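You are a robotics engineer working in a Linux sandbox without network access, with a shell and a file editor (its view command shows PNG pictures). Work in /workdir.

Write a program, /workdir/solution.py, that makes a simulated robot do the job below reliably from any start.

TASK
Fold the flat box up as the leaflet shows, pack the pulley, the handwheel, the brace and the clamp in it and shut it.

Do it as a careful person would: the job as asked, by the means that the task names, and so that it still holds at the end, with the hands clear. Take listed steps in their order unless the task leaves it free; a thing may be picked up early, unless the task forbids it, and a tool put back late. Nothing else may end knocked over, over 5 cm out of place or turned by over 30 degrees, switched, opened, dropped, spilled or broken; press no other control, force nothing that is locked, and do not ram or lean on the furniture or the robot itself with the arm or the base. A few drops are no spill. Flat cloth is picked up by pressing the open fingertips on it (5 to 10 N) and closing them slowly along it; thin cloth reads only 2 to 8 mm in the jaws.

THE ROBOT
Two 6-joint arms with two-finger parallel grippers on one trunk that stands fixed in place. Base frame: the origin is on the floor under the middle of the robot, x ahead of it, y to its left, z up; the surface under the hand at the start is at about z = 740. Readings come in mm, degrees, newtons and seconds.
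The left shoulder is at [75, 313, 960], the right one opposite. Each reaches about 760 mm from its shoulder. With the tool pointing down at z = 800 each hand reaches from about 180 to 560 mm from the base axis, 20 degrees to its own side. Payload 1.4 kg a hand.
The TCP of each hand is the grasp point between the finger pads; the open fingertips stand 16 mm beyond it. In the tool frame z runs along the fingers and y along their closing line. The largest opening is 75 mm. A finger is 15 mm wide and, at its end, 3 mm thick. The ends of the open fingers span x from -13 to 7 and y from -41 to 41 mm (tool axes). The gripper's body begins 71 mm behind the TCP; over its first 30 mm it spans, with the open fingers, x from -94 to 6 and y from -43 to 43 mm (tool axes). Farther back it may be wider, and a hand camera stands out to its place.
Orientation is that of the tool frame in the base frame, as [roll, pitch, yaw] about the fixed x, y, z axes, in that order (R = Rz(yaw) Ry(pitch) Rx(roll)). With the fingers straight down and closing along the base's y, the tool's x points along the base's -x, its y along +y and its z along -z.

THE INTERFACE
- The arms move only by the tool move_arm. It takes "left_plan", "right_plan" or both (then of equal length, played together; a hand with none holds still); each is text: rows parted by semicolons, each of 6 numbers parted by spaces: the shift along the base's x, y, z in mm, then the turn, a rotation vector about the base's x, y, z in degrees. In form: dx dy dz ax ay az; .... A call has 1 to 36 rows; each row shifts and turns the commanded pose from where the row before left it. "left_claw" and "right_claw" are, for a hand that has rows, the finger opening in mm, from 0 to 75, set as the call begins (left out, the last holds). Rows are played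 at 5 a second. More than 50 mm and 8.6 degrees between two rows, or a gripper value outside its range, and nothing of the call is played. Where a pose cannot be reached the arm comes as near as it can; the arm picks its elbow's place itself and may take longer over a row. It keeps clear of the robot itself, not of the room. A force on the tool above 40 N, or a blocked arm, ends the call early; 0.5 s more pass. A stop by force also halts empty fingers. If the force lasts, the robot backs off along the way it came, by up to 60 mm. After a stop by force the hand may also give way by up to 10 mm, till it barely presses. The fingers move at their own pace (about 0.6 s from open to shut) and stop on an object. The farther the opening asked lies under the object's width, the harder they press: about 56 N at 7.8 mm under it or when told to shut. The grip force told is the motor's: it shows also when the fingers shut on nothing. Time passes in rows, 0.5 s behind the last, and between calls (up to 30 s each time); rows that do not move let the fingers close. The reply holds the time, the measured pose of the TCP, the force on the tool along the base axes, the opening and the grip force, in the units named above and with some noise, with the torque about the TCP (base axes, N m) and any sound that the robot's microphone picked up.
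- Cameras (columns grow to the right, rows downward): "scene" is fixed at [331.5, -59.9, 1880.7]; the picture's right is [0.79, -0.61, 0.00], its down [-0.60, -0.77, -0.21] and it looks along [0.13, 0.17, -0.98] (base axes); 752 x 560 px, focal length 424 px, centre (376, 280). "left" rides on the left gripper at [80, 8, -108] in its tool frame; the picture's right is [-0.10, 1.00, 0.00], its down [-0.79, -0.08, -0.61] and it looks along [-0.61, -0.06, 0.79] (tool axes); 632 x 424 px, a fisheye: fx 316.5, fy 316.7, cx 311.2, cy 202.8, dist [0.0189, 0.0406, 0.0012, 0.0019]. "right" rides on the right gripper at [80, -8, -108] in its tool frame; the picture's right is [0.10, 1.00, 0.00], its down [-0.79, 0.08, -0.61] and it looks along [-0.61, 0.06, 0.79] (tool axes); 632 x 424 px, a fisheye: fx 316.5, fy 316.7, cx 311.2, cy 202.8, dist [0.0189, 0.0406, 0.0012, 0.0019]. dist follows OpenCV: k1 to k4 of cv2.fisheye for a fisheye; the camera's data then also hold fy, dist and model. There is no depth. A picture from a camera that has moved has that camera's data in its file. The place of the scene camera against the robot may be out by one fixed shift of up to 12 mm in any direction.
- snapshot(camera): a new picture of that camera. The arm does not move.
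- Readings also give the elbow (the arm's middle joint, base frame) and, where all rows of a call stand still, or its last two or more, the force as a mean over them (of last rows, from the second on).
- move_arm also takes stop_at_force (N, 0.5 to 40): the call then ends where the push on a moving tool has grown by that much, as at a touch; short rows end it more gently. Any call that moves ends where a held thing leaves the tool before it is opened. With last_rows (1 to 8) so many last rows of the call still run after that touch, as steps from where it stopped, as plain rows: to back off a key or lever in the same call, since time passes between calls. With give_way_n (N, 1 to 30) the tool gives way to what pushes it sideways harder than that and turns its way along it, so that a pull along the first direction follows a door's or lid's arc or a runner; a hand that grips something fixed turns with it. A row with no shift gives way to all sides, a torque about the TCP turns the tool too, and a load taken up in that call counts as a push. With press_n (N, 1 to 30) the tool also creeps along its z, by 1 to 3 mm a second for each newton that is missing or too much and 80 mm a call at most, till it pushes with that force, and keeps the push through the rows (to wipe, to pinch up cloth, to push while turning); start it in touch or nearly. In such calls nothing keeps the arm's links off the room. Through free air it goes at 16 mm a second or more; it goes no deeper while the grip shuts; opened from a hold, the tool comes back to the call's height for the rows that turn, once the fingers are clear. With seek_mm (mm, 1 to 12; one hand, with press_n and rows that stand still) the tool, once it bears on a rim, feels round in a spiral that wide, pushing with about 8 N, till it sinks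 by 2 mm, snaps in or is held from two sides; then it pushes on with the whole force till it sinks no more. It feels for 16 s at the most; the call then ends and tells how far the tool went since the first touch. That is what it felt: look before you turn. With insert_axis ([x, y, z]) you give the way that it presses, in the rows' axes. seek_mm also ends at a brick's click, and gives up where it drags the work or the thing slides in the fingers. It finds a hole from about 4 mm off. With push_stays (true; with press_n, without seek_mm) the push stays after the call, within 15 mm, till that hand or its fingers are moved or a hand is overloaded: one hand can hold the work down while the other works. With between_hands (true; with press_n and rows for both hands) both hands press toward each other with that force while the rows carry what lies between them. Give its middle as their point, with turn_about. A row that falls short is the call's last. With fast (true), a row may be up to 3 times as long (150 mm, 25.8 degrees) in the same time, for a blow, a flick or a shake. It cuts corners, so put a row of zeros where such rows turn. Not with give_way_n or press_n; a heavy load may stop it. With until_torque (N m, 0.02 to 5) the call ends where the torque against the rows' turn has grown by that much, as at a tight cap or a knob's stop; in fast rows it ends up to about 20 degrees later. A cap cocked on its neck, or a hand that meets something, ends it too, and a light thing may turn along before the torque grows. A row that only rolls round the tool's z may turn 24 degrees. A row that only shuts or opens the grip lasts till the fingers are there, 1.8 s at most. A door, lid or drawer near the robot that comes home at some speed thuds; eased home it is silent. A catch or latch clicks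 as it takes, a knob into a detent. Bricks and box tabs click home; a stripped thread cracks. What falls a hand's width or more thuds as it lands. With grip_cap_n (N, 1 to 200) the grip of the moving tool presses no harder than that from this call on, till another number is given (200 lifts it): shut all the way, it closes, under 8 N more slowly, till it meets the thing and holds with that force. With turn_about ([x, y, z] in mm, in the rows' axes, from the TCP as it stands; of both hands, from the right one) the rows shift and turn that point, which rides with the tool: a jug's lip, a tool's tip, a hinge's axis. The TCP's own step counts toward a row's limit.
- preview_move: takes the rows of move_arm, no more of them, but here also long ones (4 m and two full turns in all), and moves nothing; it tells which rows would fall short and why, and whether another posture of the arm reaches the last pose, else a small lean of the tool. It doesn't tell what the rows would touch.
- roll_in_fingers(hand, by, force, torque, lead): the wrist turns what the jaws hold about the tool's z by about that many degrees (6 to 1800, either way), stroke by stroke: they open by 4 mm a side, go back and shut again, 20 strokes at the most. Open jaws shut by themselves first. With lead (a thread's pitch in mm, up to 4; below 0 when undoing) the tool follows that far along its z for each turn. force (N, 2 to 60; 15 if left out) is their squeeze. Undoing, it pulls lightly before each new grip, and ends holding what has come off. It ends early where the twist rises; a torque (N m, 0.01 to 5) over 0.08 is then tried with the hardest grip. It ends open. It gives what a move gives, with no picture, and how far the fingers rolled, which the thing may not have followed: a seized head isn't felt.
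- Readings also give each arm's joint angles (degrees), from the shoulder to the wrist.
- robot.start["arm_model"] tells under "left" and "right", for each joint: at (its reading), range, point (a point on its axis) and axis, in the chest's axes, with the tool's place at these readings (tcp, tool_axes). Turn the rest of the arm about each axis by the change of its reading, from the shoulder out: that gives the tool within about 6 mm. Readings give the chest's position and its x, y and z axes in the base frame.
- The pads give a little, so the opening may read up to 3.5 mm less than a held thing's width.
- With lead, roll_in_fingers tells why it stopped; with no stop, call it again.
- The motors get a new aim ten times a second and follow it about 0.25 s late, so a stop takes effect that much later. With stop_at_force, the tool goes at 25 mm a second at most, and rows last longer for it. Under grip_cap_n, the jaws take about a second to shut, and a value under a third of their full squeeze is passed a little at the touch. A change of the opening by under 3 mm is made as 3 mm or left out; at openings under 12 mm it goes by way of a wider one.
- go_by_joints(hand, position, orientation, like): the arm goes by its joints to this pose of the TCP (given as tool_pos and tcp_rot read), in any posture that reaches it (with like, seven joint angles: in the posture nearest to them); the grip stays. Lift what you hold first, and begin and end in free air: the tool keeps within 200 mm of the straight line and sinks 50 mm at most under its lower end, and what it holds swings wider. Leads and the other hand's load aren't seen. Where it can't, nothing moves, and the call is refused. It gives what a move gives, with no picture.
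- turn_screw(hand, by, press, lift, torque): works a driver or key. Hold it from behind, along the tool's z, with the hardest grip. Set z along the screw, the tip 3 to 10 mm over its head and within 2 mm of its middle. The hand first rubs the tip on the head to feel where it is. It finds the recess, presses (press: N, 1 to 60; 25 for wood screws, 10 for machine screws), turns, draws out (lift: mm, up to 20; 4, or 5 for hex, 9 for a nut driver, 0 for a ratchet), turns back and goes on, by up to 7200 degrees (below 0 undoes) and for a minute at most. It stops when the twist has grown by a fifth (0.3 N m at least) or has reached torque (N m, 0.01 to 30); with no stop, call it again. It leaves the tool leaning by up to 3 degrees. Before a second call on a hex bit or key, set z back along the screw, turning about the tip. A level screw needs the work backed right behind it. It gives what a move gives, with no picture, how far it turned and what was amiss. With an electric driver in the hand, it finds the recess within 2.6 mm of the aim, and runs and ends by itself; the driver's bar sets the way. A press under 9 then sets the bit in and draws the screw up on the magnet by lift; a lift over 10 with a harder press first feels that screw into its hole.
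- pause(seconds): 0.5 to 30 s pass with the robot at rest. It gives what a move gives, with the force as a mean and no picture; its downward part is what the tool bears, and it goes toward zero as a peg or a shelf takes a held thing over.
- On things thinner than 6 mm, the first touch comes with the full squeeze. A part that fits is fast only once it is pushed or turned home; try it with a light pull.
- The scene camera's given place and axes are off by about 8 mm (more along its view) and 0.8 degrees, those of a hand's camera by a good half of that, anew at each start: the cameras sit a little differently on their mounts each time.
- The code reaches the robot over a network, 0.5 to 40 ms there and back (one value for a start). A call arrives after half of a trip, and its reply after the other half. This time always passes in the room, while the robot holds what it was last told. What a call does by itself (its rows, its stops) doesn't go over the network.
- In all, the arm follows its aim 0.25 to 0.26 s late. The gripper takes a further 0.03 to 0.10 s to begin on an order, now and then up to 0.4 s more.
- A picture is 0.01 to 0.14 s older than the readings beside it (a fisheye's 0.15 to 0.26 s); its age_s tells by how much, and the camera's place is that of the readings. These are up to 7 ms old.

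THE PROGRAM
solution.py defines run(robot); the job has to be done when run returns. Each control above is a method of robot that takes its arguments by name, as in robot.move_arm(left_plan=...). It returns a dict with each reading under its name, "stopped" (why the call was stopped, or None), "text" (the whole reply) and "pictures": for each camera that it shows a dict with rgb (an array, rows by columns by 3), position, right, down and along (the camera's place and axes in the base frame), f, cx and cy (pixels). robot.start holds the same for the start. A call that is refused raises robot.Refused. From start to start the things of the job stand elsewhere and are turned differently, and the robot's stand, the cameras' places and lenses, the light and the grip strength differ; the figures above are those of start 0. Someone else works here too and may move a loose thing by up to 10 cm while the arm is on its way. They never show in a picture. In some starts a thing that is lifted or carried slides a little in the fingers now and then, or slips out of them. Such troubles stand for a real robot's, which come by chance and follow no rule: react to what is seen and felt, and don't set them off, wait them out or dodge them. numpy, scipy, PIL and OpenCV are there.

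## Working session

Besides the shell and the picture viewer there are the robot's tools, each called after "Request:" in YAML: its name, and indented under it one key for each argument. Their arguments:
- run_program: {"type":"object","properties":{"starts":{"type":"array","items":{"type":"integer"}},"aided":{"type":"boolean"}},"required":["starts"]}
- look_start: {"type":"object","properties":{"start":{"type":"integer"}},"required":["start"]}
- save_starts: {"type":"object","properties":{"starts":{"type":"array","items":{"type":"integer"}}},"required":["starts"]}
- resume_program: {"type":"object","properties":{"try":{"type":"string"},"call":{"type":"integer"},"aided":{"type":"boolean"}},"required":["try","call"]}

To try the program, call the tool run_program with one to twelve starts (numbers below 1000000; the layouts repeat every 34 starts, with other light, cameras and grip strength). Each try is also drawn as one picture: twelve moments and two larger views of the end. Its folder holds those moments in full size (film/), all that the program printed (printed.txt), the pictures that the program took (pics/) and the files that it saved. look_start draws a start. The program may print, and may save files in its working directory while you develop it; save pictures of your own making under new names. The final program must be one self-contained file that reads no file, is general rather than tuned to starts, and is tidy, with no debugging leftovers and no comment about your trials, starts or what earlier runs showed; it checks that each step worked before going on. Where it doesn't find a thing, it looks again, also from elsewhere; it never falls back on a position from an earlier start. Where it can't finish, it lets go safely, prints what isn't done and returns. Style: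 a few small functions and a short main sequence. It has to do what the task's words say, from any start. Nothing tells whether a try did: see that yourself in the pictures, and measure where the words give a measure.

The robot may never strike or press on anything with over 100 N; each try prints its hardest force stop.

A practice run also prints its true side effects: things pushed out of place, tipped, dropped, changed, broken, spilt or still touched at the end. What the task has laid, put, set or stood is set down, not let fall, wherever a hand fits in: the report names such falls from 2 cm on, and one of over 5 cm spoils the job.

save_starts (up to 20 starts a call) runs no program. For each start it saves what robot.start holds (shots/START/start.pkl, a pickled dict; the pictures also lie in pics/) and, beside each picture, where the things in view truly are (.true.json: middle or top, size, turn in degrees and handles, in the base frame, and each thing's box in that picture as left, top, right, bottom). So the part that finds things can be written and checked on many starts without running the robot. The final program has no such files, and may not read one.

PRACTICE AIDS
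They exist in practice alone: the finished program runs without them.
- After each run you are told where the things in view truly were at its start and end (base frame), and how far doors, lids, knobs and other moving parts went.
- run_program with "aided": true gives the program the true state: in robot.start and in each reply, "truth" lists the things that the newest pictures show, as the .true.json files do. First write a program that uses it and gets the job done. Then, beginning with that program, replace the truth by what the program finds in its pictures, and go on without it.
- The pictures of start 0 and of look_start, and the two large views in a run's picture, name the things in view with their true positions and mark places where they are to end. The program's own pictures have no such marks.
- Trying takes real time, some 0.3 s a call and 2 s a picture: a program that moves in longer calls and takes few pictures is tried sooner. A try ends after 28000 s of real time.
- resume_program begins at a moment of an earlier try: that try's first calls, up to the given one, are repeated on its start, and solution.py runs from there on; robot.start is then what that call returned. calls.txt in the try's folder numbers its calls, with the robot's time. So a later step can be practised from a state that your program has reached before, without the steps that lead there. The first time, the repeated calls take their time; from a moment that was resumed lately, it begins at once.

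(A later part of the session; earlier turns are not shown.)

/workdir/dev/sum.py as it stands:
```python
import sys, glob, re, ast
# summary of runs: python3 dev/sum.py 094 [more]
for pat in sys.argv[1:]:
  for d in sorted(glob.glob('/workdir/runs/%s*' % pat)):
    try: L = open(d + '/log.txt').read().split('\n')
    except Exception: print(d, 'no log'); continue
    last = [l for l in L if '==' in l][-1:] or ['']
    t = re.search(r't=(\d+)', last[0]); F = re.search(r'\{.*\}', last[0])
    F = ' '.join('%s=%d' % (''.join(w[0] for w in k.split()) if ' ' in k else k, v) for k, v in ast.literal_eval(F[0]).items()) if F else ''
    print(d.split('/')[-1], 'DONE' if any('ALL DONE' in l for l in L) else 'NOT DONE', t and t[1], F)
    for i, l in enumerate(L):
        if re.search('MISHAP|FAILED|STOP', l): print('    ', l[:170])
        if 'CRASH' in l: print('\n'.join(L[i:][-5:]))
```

```bash
cd /workdir; python3 dev/sum.py 096; cat runs/096_start4/moves.txt | cut -c1-170 | head -120
```

```text
096_start1 NOT DONE 1107 front=90 rim=85 inner=95 back=52 lid=5 ns=89 fs=89 nfe=90 ffe=90 nbe=90 fbe=90
     235 sweep_up STOP stopped in row 8 (right hand): the force on the tool passed its limit  
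     235 MISHAP raise front the left hand has met something  [ 374.3 -294.3  176.2]
     249 sweep_up STOP stopped in row 8 (right hand): the force on the tool passed its limit  
     249 MISHAP raise front the left hand has met something  [ 370.7 -294.   174.2]
     297 roll_front STOP stopped in row 3 (left hand): the held thing left the tool; the comman 
     332 sweep_up STOP  ['right hand out of reach, approached as far as the arm can: row 25 (row 25: joint 4 at its end (1 is at the sho']
     354 MISHAP fold wing far wing the box is not as expected  [ 367.8 -151.   133.5]
     377 MISHAP fold wing far wing the box is not as expected  [ 369.4 -151.3  132. ]
     400 MISHAP fold wing far wing the box is not as expected  [ 370.1 -148.   131.6]
     423 MISHAP fold wing far wing the box is not as expected  [ 371.4 -149.   131. ]
     423 FAILED the box is not as expected
096_start2 NOT DONE 1139 front=90 rim=85 inner=96 back=26 lid=18 flap=-7 ns=89 fs=89 nw=91 fw=91 nfe=90 ffe=90 nbe=91 fbe=90
     83 bite STOP stopped in row 3 (right hand): the force on the tool passed its limit  
     83 MISHAP fold side near side the right hand has met something  [ 369.2 -225.  -178.7]
     264 roll_front STOP stopped in row 3 (left hand): the held thing left the tool; the comman 
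     295 sweep_up STOP  ['right hand out of reach, approached as far as the arm can: row 22 (row 22: joint 4 at its end (1 is at the sho']
     317 MISHAP fold wing far wing the box is not as expected  [379.3 -79.8 133.7]
     351 bend STOP  ["right hand out of reach, approached as far as the arm can: row 28 (row 28: the arm would meet the robot's body"]
     352 bend STOP  ["right hand out of reach, approached as far as the arm can: row 5 (row 5: the arm would meet the robot's body; "]
     352 MISHAP fold wing near wing the right hand does not get through  [379.  -79.9 133.4]
     363 bend STOP  ["right hand out of reach, approached as far as the arm can: row 3 (row 3: the arm would meet the robot's body; "]
     364 bend STOP  ["right hand out of reach, approached as far as the arm can: row 1 (row 1: the arm would meet the robot's body; "]
     368 bend STOP  ["right hand out of reach, approached as far as the arm can: row 3 (row 3: the arm would meet the robot's body; "]
     387 MISHAP fold flap the box is not as expected  [ 361.4  -78.  -178.9]
     397 MISHAP fold flap the box is not as expected  [ 361.6  -79.7 -178.4]
     407 MISHAP fold flap the box is not as expected  [ 361.7  -80.  -178.2]
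     417 MISHAP fold flap the box is not as expected  [ 362.   -79.7 -177.9]
     417 FAILED the box is not as expected
096_start4 NOT DONE 157 
     41 MISHAP calibrate left the box is not as expected  [ 318.4 -316.4  -58.6]
     55 MISHAP calibrate left the box has been moved  [ 219.1 -260.  -100.2]
     67 MISHAP calibrate left the box is not as expected  [ 229.1 -245.  -103.7]
     79 MISHAP calibrate left the box is not as expected  [ 241.7 -226.  -107.2]
     79 FAILED the box is not as expected
1 survey r [ 250 -501  183] F [-1  0  0] w 75.1 g 0   
2 survey l [248 501 183] F [-1  0  0] w 75.1 g 0   
4 calibrate r [-78  27 153] F [3 2 1] w 75.1 g 0   
5 look right [ 483.1 -303.4  341.4] err [3.1 0.8 0.2] 
6 calibrate r [-89  79 151] F [2 2 1] w 75.1 g 0   
7 look right [ 483.6 -302.8  341.3] err [3.6 1.4 0.1] 
8 calibrate r [-47  -7 150] F [ 2  1 -1] w 75.1 g 0   
9 look right [ 483.1 -303.6  341.3] err [3.1 0.6 0.1] 
10 survey r [-154 -261  185] F [-3  1  0] w 75.1 g 0   
11 edge 196.0 parts [338.3 163.3]
11 == survey t=21 [ 480. -304.  -19.] {}
11 slide [ 483.1 -303.6  341.3] [ 365 -220  180]
12 press_and_carry r [ 1 35 40] F [ 0  0 -1] w 66.0 g 0   
13 look right 0.92/0.5 [ 484.4 -303.6  341.3] err [4.4 0.6 0.1] 
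14 feel r [ 2 36  3] F [-6 -4 -1] w 66.0 g 0   {'near back ear': 3}
15 feel r [ 1 35  2] F [ 5  1 -5] w 66.0 g 0   
16 feel r [-1 35  2] F [ 5  1 -6] w 66.0 g 0   
17 feel r [-1 35  1] F [  3   1 -11] w 66.0 g 0   
18 press_and_carry r [-1 34  1] F [  5   2 -10] w 66.0 g 0   
19 press_and_carry r [-67  11   2] F [ -6  -2 -10] w 66.0 g 0   {'near back ear': 1}
20 press_and_carry r [-57  16  61] F [-3 -1  1] w 66.0 g 0   
21 press_and_carry r [-90  39 130] F [-4 -1  0] w 66.0 g 0   
22 look right 0.91/0.5 [ 421.  -305.4  340.9] err [ 4.6  1.2 -0.1] 
23 press_and_carry r [-113  108   37] F [ 1  0 -1] w 66.0 g 0   
24 look right 0.96/0.5 [ 420.4 -304.5  340.9] err [ 4.1  2.2 -0. ] 
25 feel r [-116  110    6] F [ 0 -1 -2] w 66.0 g 0   
26 feel r [-116  110    3] F [-3 -3 -6] w 66.0 g 0   
27 feel r [-115  109    3] F [  3   1 -11] w 66.0 g 0   
28 press_and_carry r [-115  109    2] F [ -3  -2 -15] w 66.0 g 0   
29 press_and_carry r [-118   90    3] F [  2   6 -12] w 65.6 g 0   
30 press_and_carry r [-113  106   62] F [1 0 1] w 66.0 g 0   
31 press_and_carry r [-89  40 130] F [ 1 -2  0] w 66.0 g 0   
32 look right 0.87/None [ 341.1 -325.8  309.7] err [ 4.9 -0.8 -0.2] 
32 slide [ 341.1 -325.8  309.7] [ 365 -220  180]
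33 press_and_carry r [-113  109   37] F [ 1  1 -1] w 66.0 g 0   
34 look right 0.94/0.5 [ 340.9 -325.   310. ] err [4.6 0.  0. ] 
35 feel r [-114  109    5] F [ 0  3 -2] w 66.0 g 0   
36 feel r [-114  109    3] F [-1 -4 -8] w 66.0 g 0   
37 press_and_carry r [-115  109    2] F [  1   1 -19] w 66.0 g 0   
38 press_and_carry r [-117   84    3] F [  0   5 -12] w 66.0 g 0   
39 press_and_carry r [-113  106   64] F [0 4 0] w 66.0 g 0   
40 press_and_carry r [-63 -24 130] F [ 1 -2  0] w 66.0 g 0   
41 look right 0.08/None [ 360. -288.  275.] err [ 41.6  28.4 -26.4] 
41 MISHAP calibrate left the box is not as expected  [ 318.4 -316.4  -58.6]
42 withdraw r [-143 -139  199] F [ 2 -1  1] w 75.1 g 0   
43 withdraw r [ 206 -129  186] F [-3 -2 -1] w 75.1 g 0   
44 slide [ 320.2 -316.9  301.3] [ 365 -220  180]
45 press_and_carry r [-114  109   40] F [ 0  0 -1] w 66.0 g 0   
46 look right 0.94/0.5 [ 320.2 -316.3  301.2] err [ 1.9  0.1 -0.1] 
47 feel r [-115  109    4] F [-1 -3  1] w 66.0 g 0   
48 feel r [-114  108    4] F [ 0  0 -9] w 66.0 g 0   
49 press_and_carry r [-115  108    2] F [  1  -4 -20] w 66.0 g 0   
50 press_and_carry r [-115   89    3] F [ -1   1 -14] w 66.0 g 0   
51 press_and_carry r [-114  107   63] F [0 1 1] w 66.0 g 0   
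52 press_and_carry r [  2 -48 128] F [0 0 1] w 66.0 g 0   
53 look right 0.77/None [ 263.8 -268.9  257.7] err [44.8 -8.9 -2.1] 
53 slide [ 263.8 -268.9  257.7] [ 365 -220  180]
54 press_and_carry r [113 108  39] F [0 0 0] w 66.0 g 0   
55 look right 0.87/0.5 [ 226.4 -261.3  259. ] err [ 7.3 -1.2 -0.8] 
55 MISHAP calibrate left the box has been moved  [ 219.1 -260.  -100.2]
56 withdraw r [114 144 107] F [ 0 -1  0] w 75.1 g 0   
57 withdraw r [231  71 184] F [ 0  1 -1] w 75.1 g 0   
58 slide [ 222.3 -260.9  259.4] [ 365 -220  180]
59 press_and_carry r [110 108  37] F [ 0  1 -2] w 66.0 g 0   
60 look right 0.79/0.5 [ 222.9 -261.6  259.5] err [ 3.9 -1.6 -0.3] 
61 feel r [113 109   5] F [ 1  2 -7] w 66.0 g 0   
62 feel r [113 108   4] F [  1   0 -12] w 66.0 g 0   
63 press_and_carry r [114 108   4] F [  0   1 -23] w 66.0 g 0   
64 press_and_carry r [140 106   3] F [-13  -1 -30] w 65.6 g 0   
65 press_and_carry r [113 107  62] F [-1  0  1] w 66.0 g 0   
66 press_and_carry r [  2 -54 129] F [-4  1  0] w 66.0 g 0   
67 look right 0.11/None [ 240.  -212.   224.5] err [ 10.9  33.  -31.8] 
67 MISHAP calibrate left the box is not as expected  [ 229.1 -245.  -103.7]
68 withdraw r [-102   94  199] F [-1  0  1] w 75.1 g 0   
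69 withdraw r [195 215 187] F [ 0 -3 -1] w 75.1 g 0   
70 slide [ 232.  -246.2  256.1] [ 365 -220  180]
71 press_and_carry r [112 110  39] F [ 0  1 -1] w 66.0 g 0   
72 look right 0.81/0.5 [ 231.9 -246.5  256.1] err [ 2.9 -1.4 -0.1] 
73 feel r [115 113   5] F [ 1  2 -2] w 66.0 g 0   
74 feel r [114 112   5] F [ 0  2 -9] w 66.0 g 0   
75 press_and_carry r [115 112   4] F [  0  -2 -13] w 66.0 g 0   
76 press_and_carry r [140 111   3] F [-12  -1 -27] w 65.6 g 0   
77 press_and_carry r [114 110  65] F [ 0 -1  1] w 66.0 g 0   
78 press_and_carry r [ -2 -52 131] F [-2  1 -1] w 66.0 g 0   
79 look right 0.09/None [ 256.  -188.   221.1] err [ 14.3  38.  -31.6] 
79 MISHAP calibrate left the box is not as expected  [ 241.7 -226.  -107.2]
79 FAILED the box is not as expected
79 == failed t=157 [ 241.7 -226.  -107.2] {}
80 withdraw r [-95 102 201] F [ 4 -3 -2] w 75.1 g 0   
81 withdraw r [212 234 186] F [-1 -4 -1] w 75.1 g 0   
```

```bash
cd /workdir; awk '/== fold ear near back/,0' runs/096_start1/moves.txt | grep -v "seat_tabs\|roll_front\| roll \|withdraw" | cut -c1-210 | head -150
```

```text
226 == fold ear near back ear t=602 [ 376.6 -292.   179.2] {'near side': 81, 'far side': 83, 'near front ear': 86, 'far front ear': 85, 'near back ear': 92, 'far back ear': 90}
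226 choose hold_wall r [[96, 50], [1, 0], -1, -30] 39
227 hold_wall r [108  49  78] F [0 0 0] w 56.2 g 0   
228 look right 0.93/0.5 [ 373.2 -294.   178.8] err [-3.4 -2.  -0.4] {'near front ear': (82, 86)}
229 hold_wall r [102  26  45] F [ -6  -4 -21] w 55.4 g 0   {'near side': 92, 'near back ear': 122}
230 hold_wall r [95 25 45] F [ -1   1 -17] w 2.2 g 51   {'near back ear': 145}
231 sweep_up l [   0 -209   68] F [ 0  0 -2] w 0.0 g 26   
232 look left 0.62/0.5 [ 373.8 -295.4  178.6] err [-4.5 -0.4  3.8] {'near side': (81, 92), 'near front ear': (82, 86), 'near back ear': (92, 145)}
233 sweep_up l [   0 -207   26] F [-4  2 -2] w 0.0 g 27   {'front': 5, 'near side': 90, 'near back ear': 92}
233 sweep_up r [95 42 63] F [-1  1  1] w 2.2 g 51   {'front': 5, 'near side': 90, 'near back ear': 92}
234 sweep_up l [  -1 -164    8] F [ 2 -1  2] w 0.0 g 27   
235 sweep_up l [   0 -162   13] F [ 1 -1  1] w 0.0 g 26 stopped in row 8 (right hand): the force on the tool passed its limit   {'front': -2, 'back': 2}
235 sweep_up r [100  25  48] F [ 0 -1 -5] w 2.2 g 51 stopped in row 8 (right hand): the force on the tool passed its limit   {'front': -2, 'back': 2}
235 MISHAP raise front the left hand has met something  [ 374.3 -294.3  176.2]
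240 choose hold_wall r [[96, 50], [1, 0], -1, -30] 40
241 hold_wall r [107  51  79] F [ 0  0 -2] w 56.2 g 0   
242 look right 0.95/0.5 [ 371.5 -297.5  176.2] err [-1.9 -2.5 -0.1] {'near front ear': (82, 86), 'near back ear': (92, 87)}
243 hold_wall r [100  29  44] F [ -5  -3 -21] w 55.4 g 0   {'near side': 92, 'near back ear': 120}
244 hold_wall r [95 28 44] F [  0   0 -17] w 2.2 g 51   {'near side': 89, 'near back ear': 143}
245 sweep_up l [   0 -211   70] F [2 0 0] w 0.0 g 40   
246 look left 0.80/0.5 [ 372.5 -297.4  175.8] err [-4.5 -4.1  1.3] {'near side': (81, 89), 'near front ear': (82, 86), 'near back ear': (93, 143)}
247 sweep_up l [   1 -211   28] F [-1  1 -2] w 0.0 g 39   {'front': 5, 'near back ear': 92}
247 sweep_up r [95 47 63] F [0 1 1] w 2.2 g 51   {'front': 5, 'near back ear': 92}
248 sweep_up l [   1 -165    8] F [-3  2 -1] w 0.0 g 39   
249 sweep_up l [   1 -164   14] F [0 0 0] w 0.0 g 40 stopped in row 8 (right hand): the force on the tool passed its limit   {'front': -2, 'back': 2, 'near side': 91}
249 sweep_up r [101  28  48] F [ 0 -1 -6] w 2.2 g 51 stopped in row 8 (right hand): the force on the tool passed its limit   {'front': -2, 'back': 2, 'near side': 91}
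249 MISHAP raise front the left hand has met something  [ 370.7 -294.   174.2]
254 choose hold_wall r [[96, 50], [1, 0], 1, -30] 8
255 hold_wall r [107  51  78] F [-1  1  0] w 56.2 g 0   
256 look right 0.99/0.5 [ 369.6 -296.4  173.8] err [-1.2 -2.4 -0.3] {'near front ear': (83, 86), 'near back ear': (93, 88)}
257 hold_wall r [99 49 16] F [-2  1 -1] w 56.2 g 0   
258 hold_wall r [98 49 16] F [-1 -1  0] w 2.2 g 51   {'near side': 90}
259 sweep_up l [  -1 -207   70] F [-1  0 -1] w 0.0 g 39   
260 look left 0.97/0.5 [ 369.1 -296.7  174.2] err [-0.9 -3.6 -0.4] {'near side': (81, 90), 'near front ear': (82, 86), 'near back ear': (93, 88)}
261 sweep_up l [  -2 -209   29] F [-3  2 -3] w 0.0 g 40   {'near side': 79}
261 sweep_up r [97 49 57] F [0 0 2] w 2.2 g 51   {'near side': 79}
262 sweep_up l [  -1 -168    6] F [-2  4 -1] w 0.0 g 39   
263 sweep_up l [  -2 -166   12] F [0 1 3] w 0.0 g 40   {'front': 9, 'rim': 4, 'inner': 4, 'near side': 91}
263 sweep_up r [97 52 14] F [ -2  -2 -22] w 2.2 g 52   {'front': 9, 'rim': 4, 'inner': 4, 'near side': 91}
263 under  [ 369.3 -297.4  174.3]
264 sweep_up l [  1 -78  80] F [-3  5 -1] w 0.0 g 40   {'front': 88, 'rim': 6, 'far side': 81, 'near front ear': 90, 'far front ear': 89}
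264 sweep  [ 369.8 -297.4  174.3]
266 sweep_up l [  -1 -193   91] F [ 4 -2  1] w 0.0 g 39   {'front': 50, 'rim': 1, 'inner': 1, 'near front ear': 88, 'far front ear': 86}
267 let_wall_go r [98 49 16] F [ 1 -2 -2] w 2.2 g 51   
268 let_wall_go r [97 49 86] F [1 0 2] w 40.0 g 0   {'near side': 81}
269 sweep_up r [ 97 213 182] F [-1  2  0] w 40.0 g 0   
270 raise_front l [  90 -153  129] F [0 0 0] w 0.0 g 40   
271 look left 0.94/0.5 [ 369.1 -297.   173.8] err [ 0.1 -2.  -0.2] {'near front ear': (82, 87), 'near back ear': (93, 88)}
272 raise_front l [ 198 -779  185] F [0 0 0] w 0.0 g 39   
272 == raise front t=733 [ 369.  -294.9  174.4] {'front': 50, 'near side': 81, 'far side': 81, 'near front ear': 87, 'far front ear': 86, 'near back ear': 88, 'far back ear': 89}
272 choose hold_wall r [[96, 50], [1, 0], 1, -30] 8
273 hold_wall r [106  51  79] F [-1  1 -2] w 56.2 g 0   
274 look right 0.96/0.5 [ 368.2 -296.9  173.9] err [-0.8 -2.  -0.5] {'near front ear': (82, 87), 'near back ear': (93, 88)}
275 hold_wall r [98 51 18] F [-3  0 -2] w 56.2 g 0   
276 hold_wall r [97 51 18] F [-2  0  0] w 2.2 g 51   {'near side': 90}
277 carry r [126 -89  34] F [ 0 -1  1] w 2.2 g 51   {'near side': 86}
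278 let_wall_go r [97 51 20] F [ 0  0 -1] w 2.2 g 50   {'near side': 90}
279 let_wall_go r [98 50 87] F [0 0 2] w 40.0 g 0   {'near side': 81}
280 carry r [ 63 -25 131] F [-2 -2  0] w 74.9 g 0   
281 look right 0.75/0.5 [ 347.8 -146.   180. ] err [-1.8 -1.8 -0.3] {'near front ear': (82, 87), 'near back ear': (93, 88)}
282 carry r [100 355 183] F [-3  2  1] w 74.9 g 0   
282 choose hold_wall r [[96, 50], [1, 0], 1, -30] 18
283 hold_wall r [107  52  82] F [ 0  0 -1] w 56.2 g 0   
284 look right 0.89/0.5 [ 348.3 -145.4  180. ] err [-1.4 -1.4 -0.5] {'near front ear': (82, 87), 'near back ear': (93, 88)}
285 hold_wall r [94 51 17] F [-3  1 -1] w 56.2 g 0   
286 hold_wall r [94 51 17] F [-2  1  0] w 2.2 g 51   {'near side': 89}
288 look left 0.93/0.5 [ 348.3 -145.1  179.9] err [-5.  -1.2 -0.3] {'near side': (81, 89), 'near front ear': (82, 87), 'near back ear': (93, 88)}
312 press_rim l [ -1 -39  80] F [ 3 -3  2] w 0.0 g 38   
313 press_rim l [  2 -42  28] F [ -2   0 -21] w 0.0 g 37   {'rim': 91, 'inner': 88, 'back': 0}
313 rim [ -2.1   0.1 -20.8] 2  [ 350.4 -143.2 -179.1]
314 press_rim l [ -1 -39  80] F [ 1 -2  2] w 0.0 g 38   
315 let_wall_go r [96 52 17] F [ 0  0 -3] w 2.2 g 51   
316 let_wall_go r [97 52 88] F [0 1 2] w 40.0 g 0   
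319 look left 0.91/0.5 [ 350.7 -145.7  180.1] err [-0.1 -1.7 -0.5] {'near back ear': (93, 88)}
319 choose lid_plane r [[0, 0], [0, 1], -1, 20] 13
319 choose hold_wall l [[0, -81], [0, -1], 1, 0] 17
320 hold_wall l [ -2 -90  82] F [ 0  0 -1] w 56.5 g 0   
321 look left 0.99/0.5 [ 350.3 -146.2  180. ] err [-0.4 -2.2 -0.6] {'near back ear': (93, 88)}
322 hold_wall l [ -1 -80  17] F [-3  4 -1] w 56.5 g 0   
323 hold_wall l [ -1 -80  17] F [ 4 -3 -1] w 8.6 g 51   {'inner': 90}
324 sweep_up r [  1 349  69] F [-2  5 -2] w 0.0 g 39   
325 look right 0.98/0.5 [ 350.6 -146.5  180.1] err [-0.8 -2.3 -0.8] {'near back ear': (93, 88)}
326 sweep_up r [  0 350  29] F [-2  3 -2] w 0.0 g 38   
326 sweep_up l [ -2 -84  18] F [ 4 -4  0] w 8.6 g 51   
327 sweep_up r [  2 305   8] F [ 2 -3  2] w 0.0 g 38   
328 sweep_up r [ -1 304  27] F [ 1 -4  2] w 0.0 g 39   {'lid': 6}
328 sweep_up l [ -2 -81  15] F [ -3   4 -15] w 8.6 g 51   {'lid': 6}
328 under  [ 353.1 -143.2 -179.2]
329 sweep_up r [  0  34 213] F [ 3 -3  0] w 0.0 g 38   {'lid': 17, 'flap': 2}
330 sweep_up r [  0  34 213] F [ 2 -3 -1] w 0.0 g 38   
330 sweep  [ 352.8 -143.2 -179.2]
332 sweep_up r [ -1 290 184] F [-3  4  0] w 0.0 g 38  ['right hand out of reach, approached as far as the arm can: row 25 (row 25: joint 4 at its end (1 is at the sho'] {'lid': 5}
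333 let_wall_go l [ -1 -81  18] F [ 5 -4  0] w 8.6 g 51   
334 let_wall_go l [ -1 -81  85] F [ 0 -1  3] w 39.6 g 0   
335 sweep_up l [  92 -648  187] F [ 2  1 -1] w 39.6 g 0   {'back': 42, 'near back ear': 90}
336 look_at_lid r [143 112 241] F [ 2  1 -2] w 74.9 g 0   
337 look right 0.85/0.5 [ 351.8 -147.   180.4] err [-0.2 -4.  -0.6] {'near back ear': (93, 90)}
337 == raise lid t=878 [ 352. -143. -179.] {'front': 89, 'rim': 90, 'inner': 89, 'back': 42, 'lid': 5, 'near side': 89, 'far side': 89, 'near front ear': 90, 'far front ear': 90, 'near back ear': 90, 'far back 
338 carry r [104 350 186] F [ 0 -1 -1] w 74.9 g 0   
338 choose hold_wall l [[25, -81], [0, -1], 1, -12] 21
339 hold_wall l [ 26 -90  80] F [ 3 -4  0] w 55.4 g 0   
340 look left 0.96/0.5 [ 353.3 -145.6  180.3] err [ 0.8 -2.6 -0.8] {'near back ear': (93, 90)}
341 hold_wall l [ 26 -81  17] F [ 3 -3  1] w 55.4 g 0   
342 hold_wall l [ 26 -81  16] F [-1  1  0] w 8.6 g 51   
343 carry l [-47 -65  30] F [-5  5  0] w 8.6 g 51   {'back': 55}
344 let_wall_go l [ 25 -81  16] F [-5  1 -1] w 8.6 g 51   {'back': 58}
345 let_wall_go l [ 27 -82  83] F [1 0 1] w 39.6 g 0   {'rim': 89, 'back': 54}
346 carry l [  19 -150  128] F [-3  0  0] w 74.5 g 0   
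347 look left 0.93/0.5 [ 365.3 -147.8  133.2] err [-1.  -0.5 -0.6] {'back': (43, 54), 'near back ear': (93, 90)}
348 carry l [ 550 -363  182] F [0 2 0] w 74.5 g 0   
348 choose bend_on_lid r [15] 6
348 choose hold_wall l [[25, -81], [0, -1], 1, -12] 19
349 hold_wall l [ 25 -89  76] F [2 0 0] w 55.4 g 0   
350 look left 0.83/0.5 [ 368.4 -149.5  132.8] err [-1.8 -2.6 -0.5] {'back': (43, 53), 'near back ear': (93, 90)}
351 hold_wall l [ 27 -76  15] F [-9  1 -1] w 55.4 g 0   {'back': 52}
352 hold_wall l [ 27 -76  16] F [ 0 -1  0] w 8.6 g 51   
353 bend r [-124  237  160] F [ 0  0 -1] w 60.1 g 0   
354 look right 0.04/None [ 408.  -192.   162.8] err [ 40.2 -41.   29.3] {'back': (43, 53), 'near back ear': (93, 90)}
354 MISHAP fold wing far wing the box is not as expected  [ 367.8 -151.   133.5]
359 find_box r [ 47  67 196] F [-1  0 -1] w 74.9 g 0   
361 carry r [-170  325  181] F [ 0  0 -2] w 74.9 g 0   {'back': 50}
361 choose hold_wall l [[25, -81], [0, -1], 1, -12] 10
362 hold_wall l [ 25 -89  79] F [-2 -1  0] w 55.4 g 0   
363 look left 0.81/0.5 [ 374.7 -151.9  132.6] err [-0.7 -1.9 -0.1] {'back': (43, 50)}
364 hold_wall l [ 25 -80  18] F [8 1 1] w 55.4 g 0   
365 hold_wall l [ 25 -80  17] F [-3 -1  0] w 8.6 g 51   {'inner': 92}
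366 carry l [ 35 -67  31] F [11  1  2] w 8.6 g 51   {'back': 55}
367 let_wall_go l [ 23 -81  19] F [ 0  0 -1] w 8.6 g 51   {'back': 57}
368 let_wall_go l [ 24 -80  84] F [0 1 1] w 39.6 g 0   {'back': 55}
369 carry l [  19 -149  128] F [0 0 1] w 74.5 g 0   
370 look left 0.94/0.5 [ 365.4 -151.7  131.9] err [-0.6 -0.4 -0.3] {'back': (43, 55)}
371 carry l [ 561 -351  183] F [ 0  3 -1] w 74.5 g 0   {'back': 53}
371 choose bend_on_lid r [15] 7
371 choose hold_wall l [[25, -81], [0, -1], 1, -12] 14
372 hold_wall l [ 25 -93  82] F [9 2 0] w 55.4 g 0   
373 look left 0.81/0.5 [ 367.7 -153.2  131.6] err [-1.7 -2.2 -0.3] {'back': (43, 52)}
374 hold_wall l [ 25 -81  19] F [2 0 0] w 55.4 g 0   
375 hold_wall l [ 25 -81  19] F [3 0 0] w 8.6 g 51   
376 bend r [-116  235  158] F [ 1 -1 -1] w 60.1 g 0   
377 look right 0.05/None [ 408.  -200.   161.6] err [ 38.6 -48.7  29.6] {'back': (43, 52)}
377 MISHAP fold wing far wing the box is not as expected  [ 369.4 -151.3  132. ]
382 find_box r [ 48  72 194] F [ 0  0 -1] w 74.9 g 0   
384 carry r [-177  323  184] F [-1  1  0] w 74.9 g 0   
384 choose hold_wall l [[50, -81], [0, -1], 1, -12] 29
385 hold_wall l [ 52 -90  79] F [2 1 0] w 55.8 g 0   
386 look left 0.89/0.5 [ 375.5 -152.9  131.2] err [-0.5 -1.5 -0.2] {'rim': (90, 87), 'back': (43, 50)}
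387 hold_wall l [ 49 -81  20] F [-1  0 -1] w 55.8 g 0   {'back': 49}
388 hold_wall l [ 48 -81  20] F [ 0  1 -1] w 8.6 g 51   
389 carry l [ 63 -68  33] F [5 1 1] w 8.6 g 51   {'back': 55}
390 let_wall_go l [ 48 -83  21] F [ 0  0 -1] w 8.6 g 51   {'back': 57}
```

```bash
cd /workdir; awk '/== raise lid/,0' runs/096_start2/moves.txt | grep -v "withdraw\|hold_wall\|let_wall" | cut -c1-250 | head -64; grep -n "bite\|MISHAP" runs/096_start2/moves.txt | sed -n 8,22p | cut -c1-150; grep "slide\|look right" runs/094_start4/moves.txt | head -40 | cut -c1-120
```

```text
300 == raise lid t=824 [ 366.  -79. -179.] {'front': 89, 'rim': 90, 'inner': 89, 'back': 43, 'lid': 5, 'near side': 89, 'far side': 89, 'near front ear': 90, 'far front ear': 90, 'near back ear': 92, 'far back ear': 91}
301 carry r [121 411 184] F [ 0  1 -1] w 75.0 g 0   
303 look left 0.90/0.5 [363.5 -81.1 180.6] err [-2.2 -2.1 -0.6] 
306 carry l [-51 -72  33] F [-3  2  1] w 8.5 g 50   {'back': 48}
309 carry l [  63 -123  130] F [3 1 0] w 74.5 g 0   
310 look left 0.83/0.5 [371.5 -79.4 133.2] err [-3.8 -0.7 -0.5] {'back': (42, 50)}
311 carry l [ 507 -310  186] F [1 2 0] w 74.5 g 0   
311 choose bend_on_lid r [15] 9
313 look left 0.77/0.5 [373.2 -79.9 133.1] err [-4.8 -0.9 -0.5] {'back': (42, 49)}
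316 bend r [-119  235  163] F [ 0  0 -1] w 60.0 g 0   
317 look right 0.06/None [ 384.  -120.   159.1] err [  4.7 -40.2  25.4] {'back': (42, 49)}
317 MISHAP fold wing far wing the box is not as expected  [379.3 -79.8 133.7]
321 choose bend_on_lid r [15] 9
323 look left 0.92/0.5 [378.8 -81.6 133. ] err [-3.2 -2.2 -0.9] {'back': (43, 47)}
326 bend r [-120  237  161] F [ 1  0 -1] w 60.0 g 0   
327 look right 0.60/6 [385.2 -77.6 133.8] err [ 1.2  2.4 -0.2] {'back': (43, 47)}
328 bend r [-119  201  123] F [-2 -1  0] w 60.0 g 0   
329 bend r [-119  200  124] F [3 0 0] w 2.0 g 50   {'lid': 2}
330 bend r [-68 191 131] F [ 2  1 -2] w 2.0 g 50   {'flap': -18, 'far wing': 153}
330 far wing top  [385. -80. 134.]
332 bend r [-93 179 141] F [-3 -1  0] w 2.0 g 50   {'flap': -7, 'far wing': 94}
333 bend r [-91 218 181] F [-1  2  1] w 30.0 g 0   {'lid': 4, 'far wing': 91}
335 == fold wing far wing t=922 [387. -79. 135.] {'front': 89, 'rim': 88, 'inner': 91, 'back': 47, 'lid': 4, 'flap': -7, 'near side': 89, 'far side': 89, 'far wing': 91, 'near front ear': 90, 'far front ear': 90, 'near back ear': 91, 'far back ear': 
336 carry r [-203  387  184] F [ 1  0 -1] w 30.0 g 0   {'back': 45}
338 look left 0.94/0.5 [383.7 -80.5 134.1] err [-3.5 -1.9 -0.7] {'flap': (0, -7)}
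341 carry l [ 56 -73  32] F [-2  0  0] w 8.8 g 50   {'back': 47}
344 carry l [  64 -123  128] F [ 4  1 -1] w 74.5 g 0   
345 look left 0.83/0.5 [372.7 -80.5 132.7] err [-3.7 -0.7 -0.6] {'back': (43, 50), 'flap': (0, -7)}
346 carry l [ 512 -305  185] F [1 1 0] w 74.5 g 0   
346 choose bend_on_lid r [15] 12
348 look left 0.93/0.5 [374.7 -80.7 132.6] err [-3.9 -1.1 -0.6] {'back': (44, 49), 'flap': (0, -7)}
351 bend r [120 237 185] F [ 0  1 -1] w 60.0 g 0  ["right hand out of reach, approached as far as the arm can: row 28 (row 28: the arm would meet the robot's body"] 
352 bend r [119 236 185] F [ 1 -1 -2] w 60.0 g 0  ["right hand out of reach, approached as far as the arm can: row 5 (row 5: the arm would meet the robot's body; "] 
352 MISHAP fold wing near wing the right hand does not get through  [379.  -79.9 133.4]
356 choose bend_on_lid r [15] 17
358 look left 0.92/0.5 [379.2 -81.8 132.6] err [-3.  -2.2 -0.4] {'flap': (0, -7)}
361 bend r [118 228 170] F [-1 -1  0] w 60.0 g 0   
362 look right 0.79/0.5 [380.2 -81.3 132.4] err [-1.8  0.7 -0.6] {'inner': (90, 94), 'flap': (0, -7)}
363 bend r [119 206 144] F [ 0 -2 -2] w 60.0 g 0  ["right hand out of reach, approached as far as the arm can: row 3 (row 3: the arm would meet the robot's body; "] 
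364 bend r [119 206 144] F [ 1  1 -1] w 2.0 g 50  ["right hand out of reach, approached as far as the arm can: row 1 (row 1: the arm would meet the robot's body; "] 
365 bend r [ 68 189 134] F [ 3 -3 -5] w 2.0 g 50   {'lid': 40, 'flap': -12, 'near wing': 152}
365 near wing top  [390. -74. 133.]
367 bend r [ 93 177 145] F [ 0 -3 -1] w 2.0 g 49   {'lid': 33, 'flap': -7, 'near wing': 93}
368 bend r [ 93 182 153] F [1 0 2] w 30.0 g 0  ["right hand out of reach, approached as far as the arm can: row 3 (row 3: the arm would meet the robot's body; "] {'lid': 20, 'near wing': 91}
370 == fold wing near wing t=1021 [385. -81. 133.] {'front': 89, 'rim': 86, 'inner': 93, 'back': 47, 'lid': 19, 'flap': -7, 'near side': 89, 'far side': 89, 'near wing': 91, 'far wing': 91, 'near front ear': 90, 'far front ear': 90, 'near back ear': 
371 carry r [-217  376  186] F [ 0  0 -2] w 30.0 g 0   {'back': 26}
373 look left 0.84/0.5 [382.2 -82.  132.4] err [-2.6 -1.4 -0.7] {'rim': (90, 86), 'back': (46, 26), 'lid': (4, 19), 'flap': (0, -7)}
376 carry l [116  -2  29] F [1 0 1] w 8.5 g 50   
379 carry l [ -61 -124  128] F [-2  1  0] w 74.5 g 0   
380 look left 0.94/0.5 [359.7 -77.  180.2] err [-1.6 -1.7 -0.7] {'rim': (90, 86), 'inner': (90, 94), 'back': (46, 26), 'lid': (4, 19), 'flap': (0, -7)}
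381 carry l [ 107 -582  187] F [1 1 0] w 74.5 g 0   
381 choose bend_on_lid r [-15, 1] 20
383 look left 0.80/0.5 [359.  -77.4 180.2] err [-2.3 -2.2 -0.7] {'rim': (90, 86), 'inner': (90, 94), 'back': (46, 26), 'lid': (4, 18), 'flap': (0, -7)}
386 bend r [  2 263 208] F [ 0  1 -1] w 60.0 g 0   {'lid': 18}
387 look right 0.09/None [ 380.  -164.   196.2] err [ 18.6 -86.   15.1] {'rim': (90, 86), 'inner': (90, 95), 'back': (46, 26), 'lid': (4, 18), 'flap': (0, -7)}
387 MISHAP fold flap the box is not as expected  [ 361.4  -78.  -178.9]
391 choose bend_on_lid r [-15, 1] 13
393 look left 0.81/0.5 [359.4 -79.5 180.5] err [-2.  -1.5 -0.6] {'rim': (89, 85), 'inner': (90, 94), 'back': (39, 26), 'lid': (1, 18), 'flap': (0, -7)}
396 bend r [  1 292 177] F [ 0  1 -1] w 60.0 g 0   
397 look right 0.47/None [360.  -92.  186.5] err [ -1.6 -12.3   4.9] {'rim': (89, 85), 'inner': (90, 95), 'back': (39, 26), 'lid': (1, 18), 'flap': (0, -7)}
397 MISHAP fold flap the box is not as expected  [ 361.6  -79.7 -178.4]
401 choose bend_on_lid r [-15, 1] 12
403 look left 0.82/0.5 [359.7 -81.5 181. ] err [-1.8 -2.  -0.6] {'rim': (89, 85), 'inner': (90, 94), 'back': (38, 26), 'lid': (2, 18), 'flap': (0, -7)}
406 bend r [  1 292 177] F [-1 -1 -1] w 60.0 g 0   
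61:54 bite r [-113   44    0] F [  5  -2 -18] w 58.8 g 12   
62:55 bite r [-108   43    2] F [  8  -2 -22] w 58.5 g 11   {'far side': 14}
63:56 bite r [-107   43    5] F [  8  -2 -21] w 57.8 g 13   {'far side': 22}
64:57 bite r [-106   43    7] F [  8  -3 -24] w 57.0 g 10   {'far side': 27}
65:58 bite r [-105   43   10] F [  7  -4 -24] w 55.8 g 9   {'far side': 34}
98:82 bite r [117  46   2] F [  4  -1 -34] w 74.5 g 0   
99:83 bite r [116  46   4] F [ -1   0 -25] w 65.0 g 2 stopped in row 3 (right hand): the force on the tool passed its limit   
100:83 MISHAP fold side near side the right hand has met something  [ 369.2 -225.  -178.7]
129:108 bite r [120  47   2] F [  3  -2 -25] w 74.5 g 0   
130:109 bite r [121  46   1] F [ -3   0 -32] w 67.0 g 6   
131:110 bite r [114  48   6] F [ -8   0 -22] w 60.8 g 0   
132:111 bite r [108  48   8] F [ -6   0 -17] w 49.8 g 0   
133:112 bite r [103  47   9] F [ -4   0 -25] w 42.0 g 0   
134:113 bite r [98 48 10] F [ -6   0 -20] w 34.2 g 0   
155:131 bite r [116  46   2] F [  5   0 -27] w 74.5 g 0   
5 look right [ 483.6 -303.3  341.4] err [3.6 0.9 0.2] 
7 look right [ 483.9 -303.   341.4] err [3.9 1.2 0.2] 
9 look right [ 483.1 -303.7  341.4] err [3.1 0.5 0.1] 
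11 slide [ 483.1 -303.7  341.4] [ 336. -200.  180.]
13 look right 0.89/0.5 [ 483.8 -303.8  341.3] err [3.8 0.4 0.1] 
21 look right 0.98/0.5 [ 427.4 -304.7  341.5] err [5.8 1.5 0.4] 
23 look right 0.93/0.5 [ 426.4 -303.8  341.5] err [4.9 2.5 0.5] 
31 look right 0.85/None [ 354.6 -326.8  313.8] err [ 3.8 -1.4 -0.2] 
31 slide [ 354.6 -326.8  313.8] [ 336. -200.  180.]
33 look right 0.96/0.5 [ 354.5 -325.7  314.1] err [ 3.7 -0.4  0.2] 
41 look right 0.82/0.5 [ 226.1 -276.6  264.3] err [ 3.7  1.4 -0.2] 
41 slide [ 226.1 -276.6  264.3] [ 336. -200.  180.]
43 look right 0.81/0.5 [ 224.3 -279.1  264.2] err [ 2.  -1.1 -0.3] 
51 look right 0.64/0.5 [ 375.6 -262.9  210.6] err [ 16.  -20.9  -0.6] 
51 slide [ 375.6 -262.9  210.6] [ 336. -200.  180.]
53 look right 0.96/6 [ 363.3 -244.   211.1] err [ 3.7 -2.  -0.1] 
55 look right 0.92/0.5 [ 363.1 -243.6  211.1] err [ 3.5 -1.6 -0.1] 
63 look right 0.88/0.5 [ 289.3 -208.4  180.7] err [ 4.1 -1.6 -0.7] 
63 slide [ 289.3 -208.4  180.7] [ 336. -200.  180.]
65 look right 0.96/0.5 [ 289.5 -208.5  180.8] err [ 4.3 -1.7 -0.6] 
72 look right 0.82/0.5 [ 330.8 -200.2  181.2] err [ 3.4 -1.4 -0.3] 
72 slide [ 330.8 -200.2  181.2] [ 336. -200.  180.]
84 look right 0.88/0.5 [ 324.1 -200.9  181.9] err [-5.1  2.3  0.5] 
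114 look right 0.85/0.5 [ 323.6 -206.1  180.9] err [-3.8  0.5  0.6] 
120 look right 0.63/0.5 [ 324.2 -207.6  180.8] err [-4.4  2.2  0.5] 
148 look right 0.83/0.5 [ 325.4 -209.5  180.6] err [-4.   1.9  0.3] 
150 look right 0.84/0.5 [ 325.7 -209.7  180.6] err [-3.7  1.8  0.2] {'far wing': (-3, 0)}
156 look right 0.65/0.5 [ 325.8 -211.4  180.7] err [-4.8  3.6  0.6] 
185 look right 0.83/0.5 [ 326.5 -214.3  180.7] err [-3.9  1.9  0.4] 
187 look right 0.86/0.5 [ 327.  -214.6  180.7] err [-3.4  1.6  0.3] {'far wing': (-3, 0)}
193 look right 0.61/0.5 [ 327.1 -216.   180.9] err [-3.3  4.   0.4] 
231 look right 0.84/0.5 [ 326.8 -219.3  180.7] err [-3.6  1.9  0.4] 
237 look right 0.58/6 [ 324.7 -223.8  180.8] err [-6.1  0.2  0.2] 
250 look right 0.80/0.5 [ 326.2 -227.7  181. ] err [-5.   2.3  0.4] 
250 slide [ 326.2 -227.7  181. ] [ 411. -200.  180.]
252 look right 0.95/0.5 [ 327.  -227.5  180.9] err [-4.2  2.5  0.3] 
259 look right 0.82/0.5 [ 407.3 -201.7  179.4] err [-2.3  2.5  0.4] 
259 slide [ 407.3 -201.7  179.4] [ 411. -200.  180.]
265 look right 0.85/0.5 [ 407.1 -203.2  179.6] err [-3.5  4.2  0.5] 
294 look right 0.89/0.5 [ 408.7 -205.3  179.9] err [-3.5  3.7  0.6] 
```

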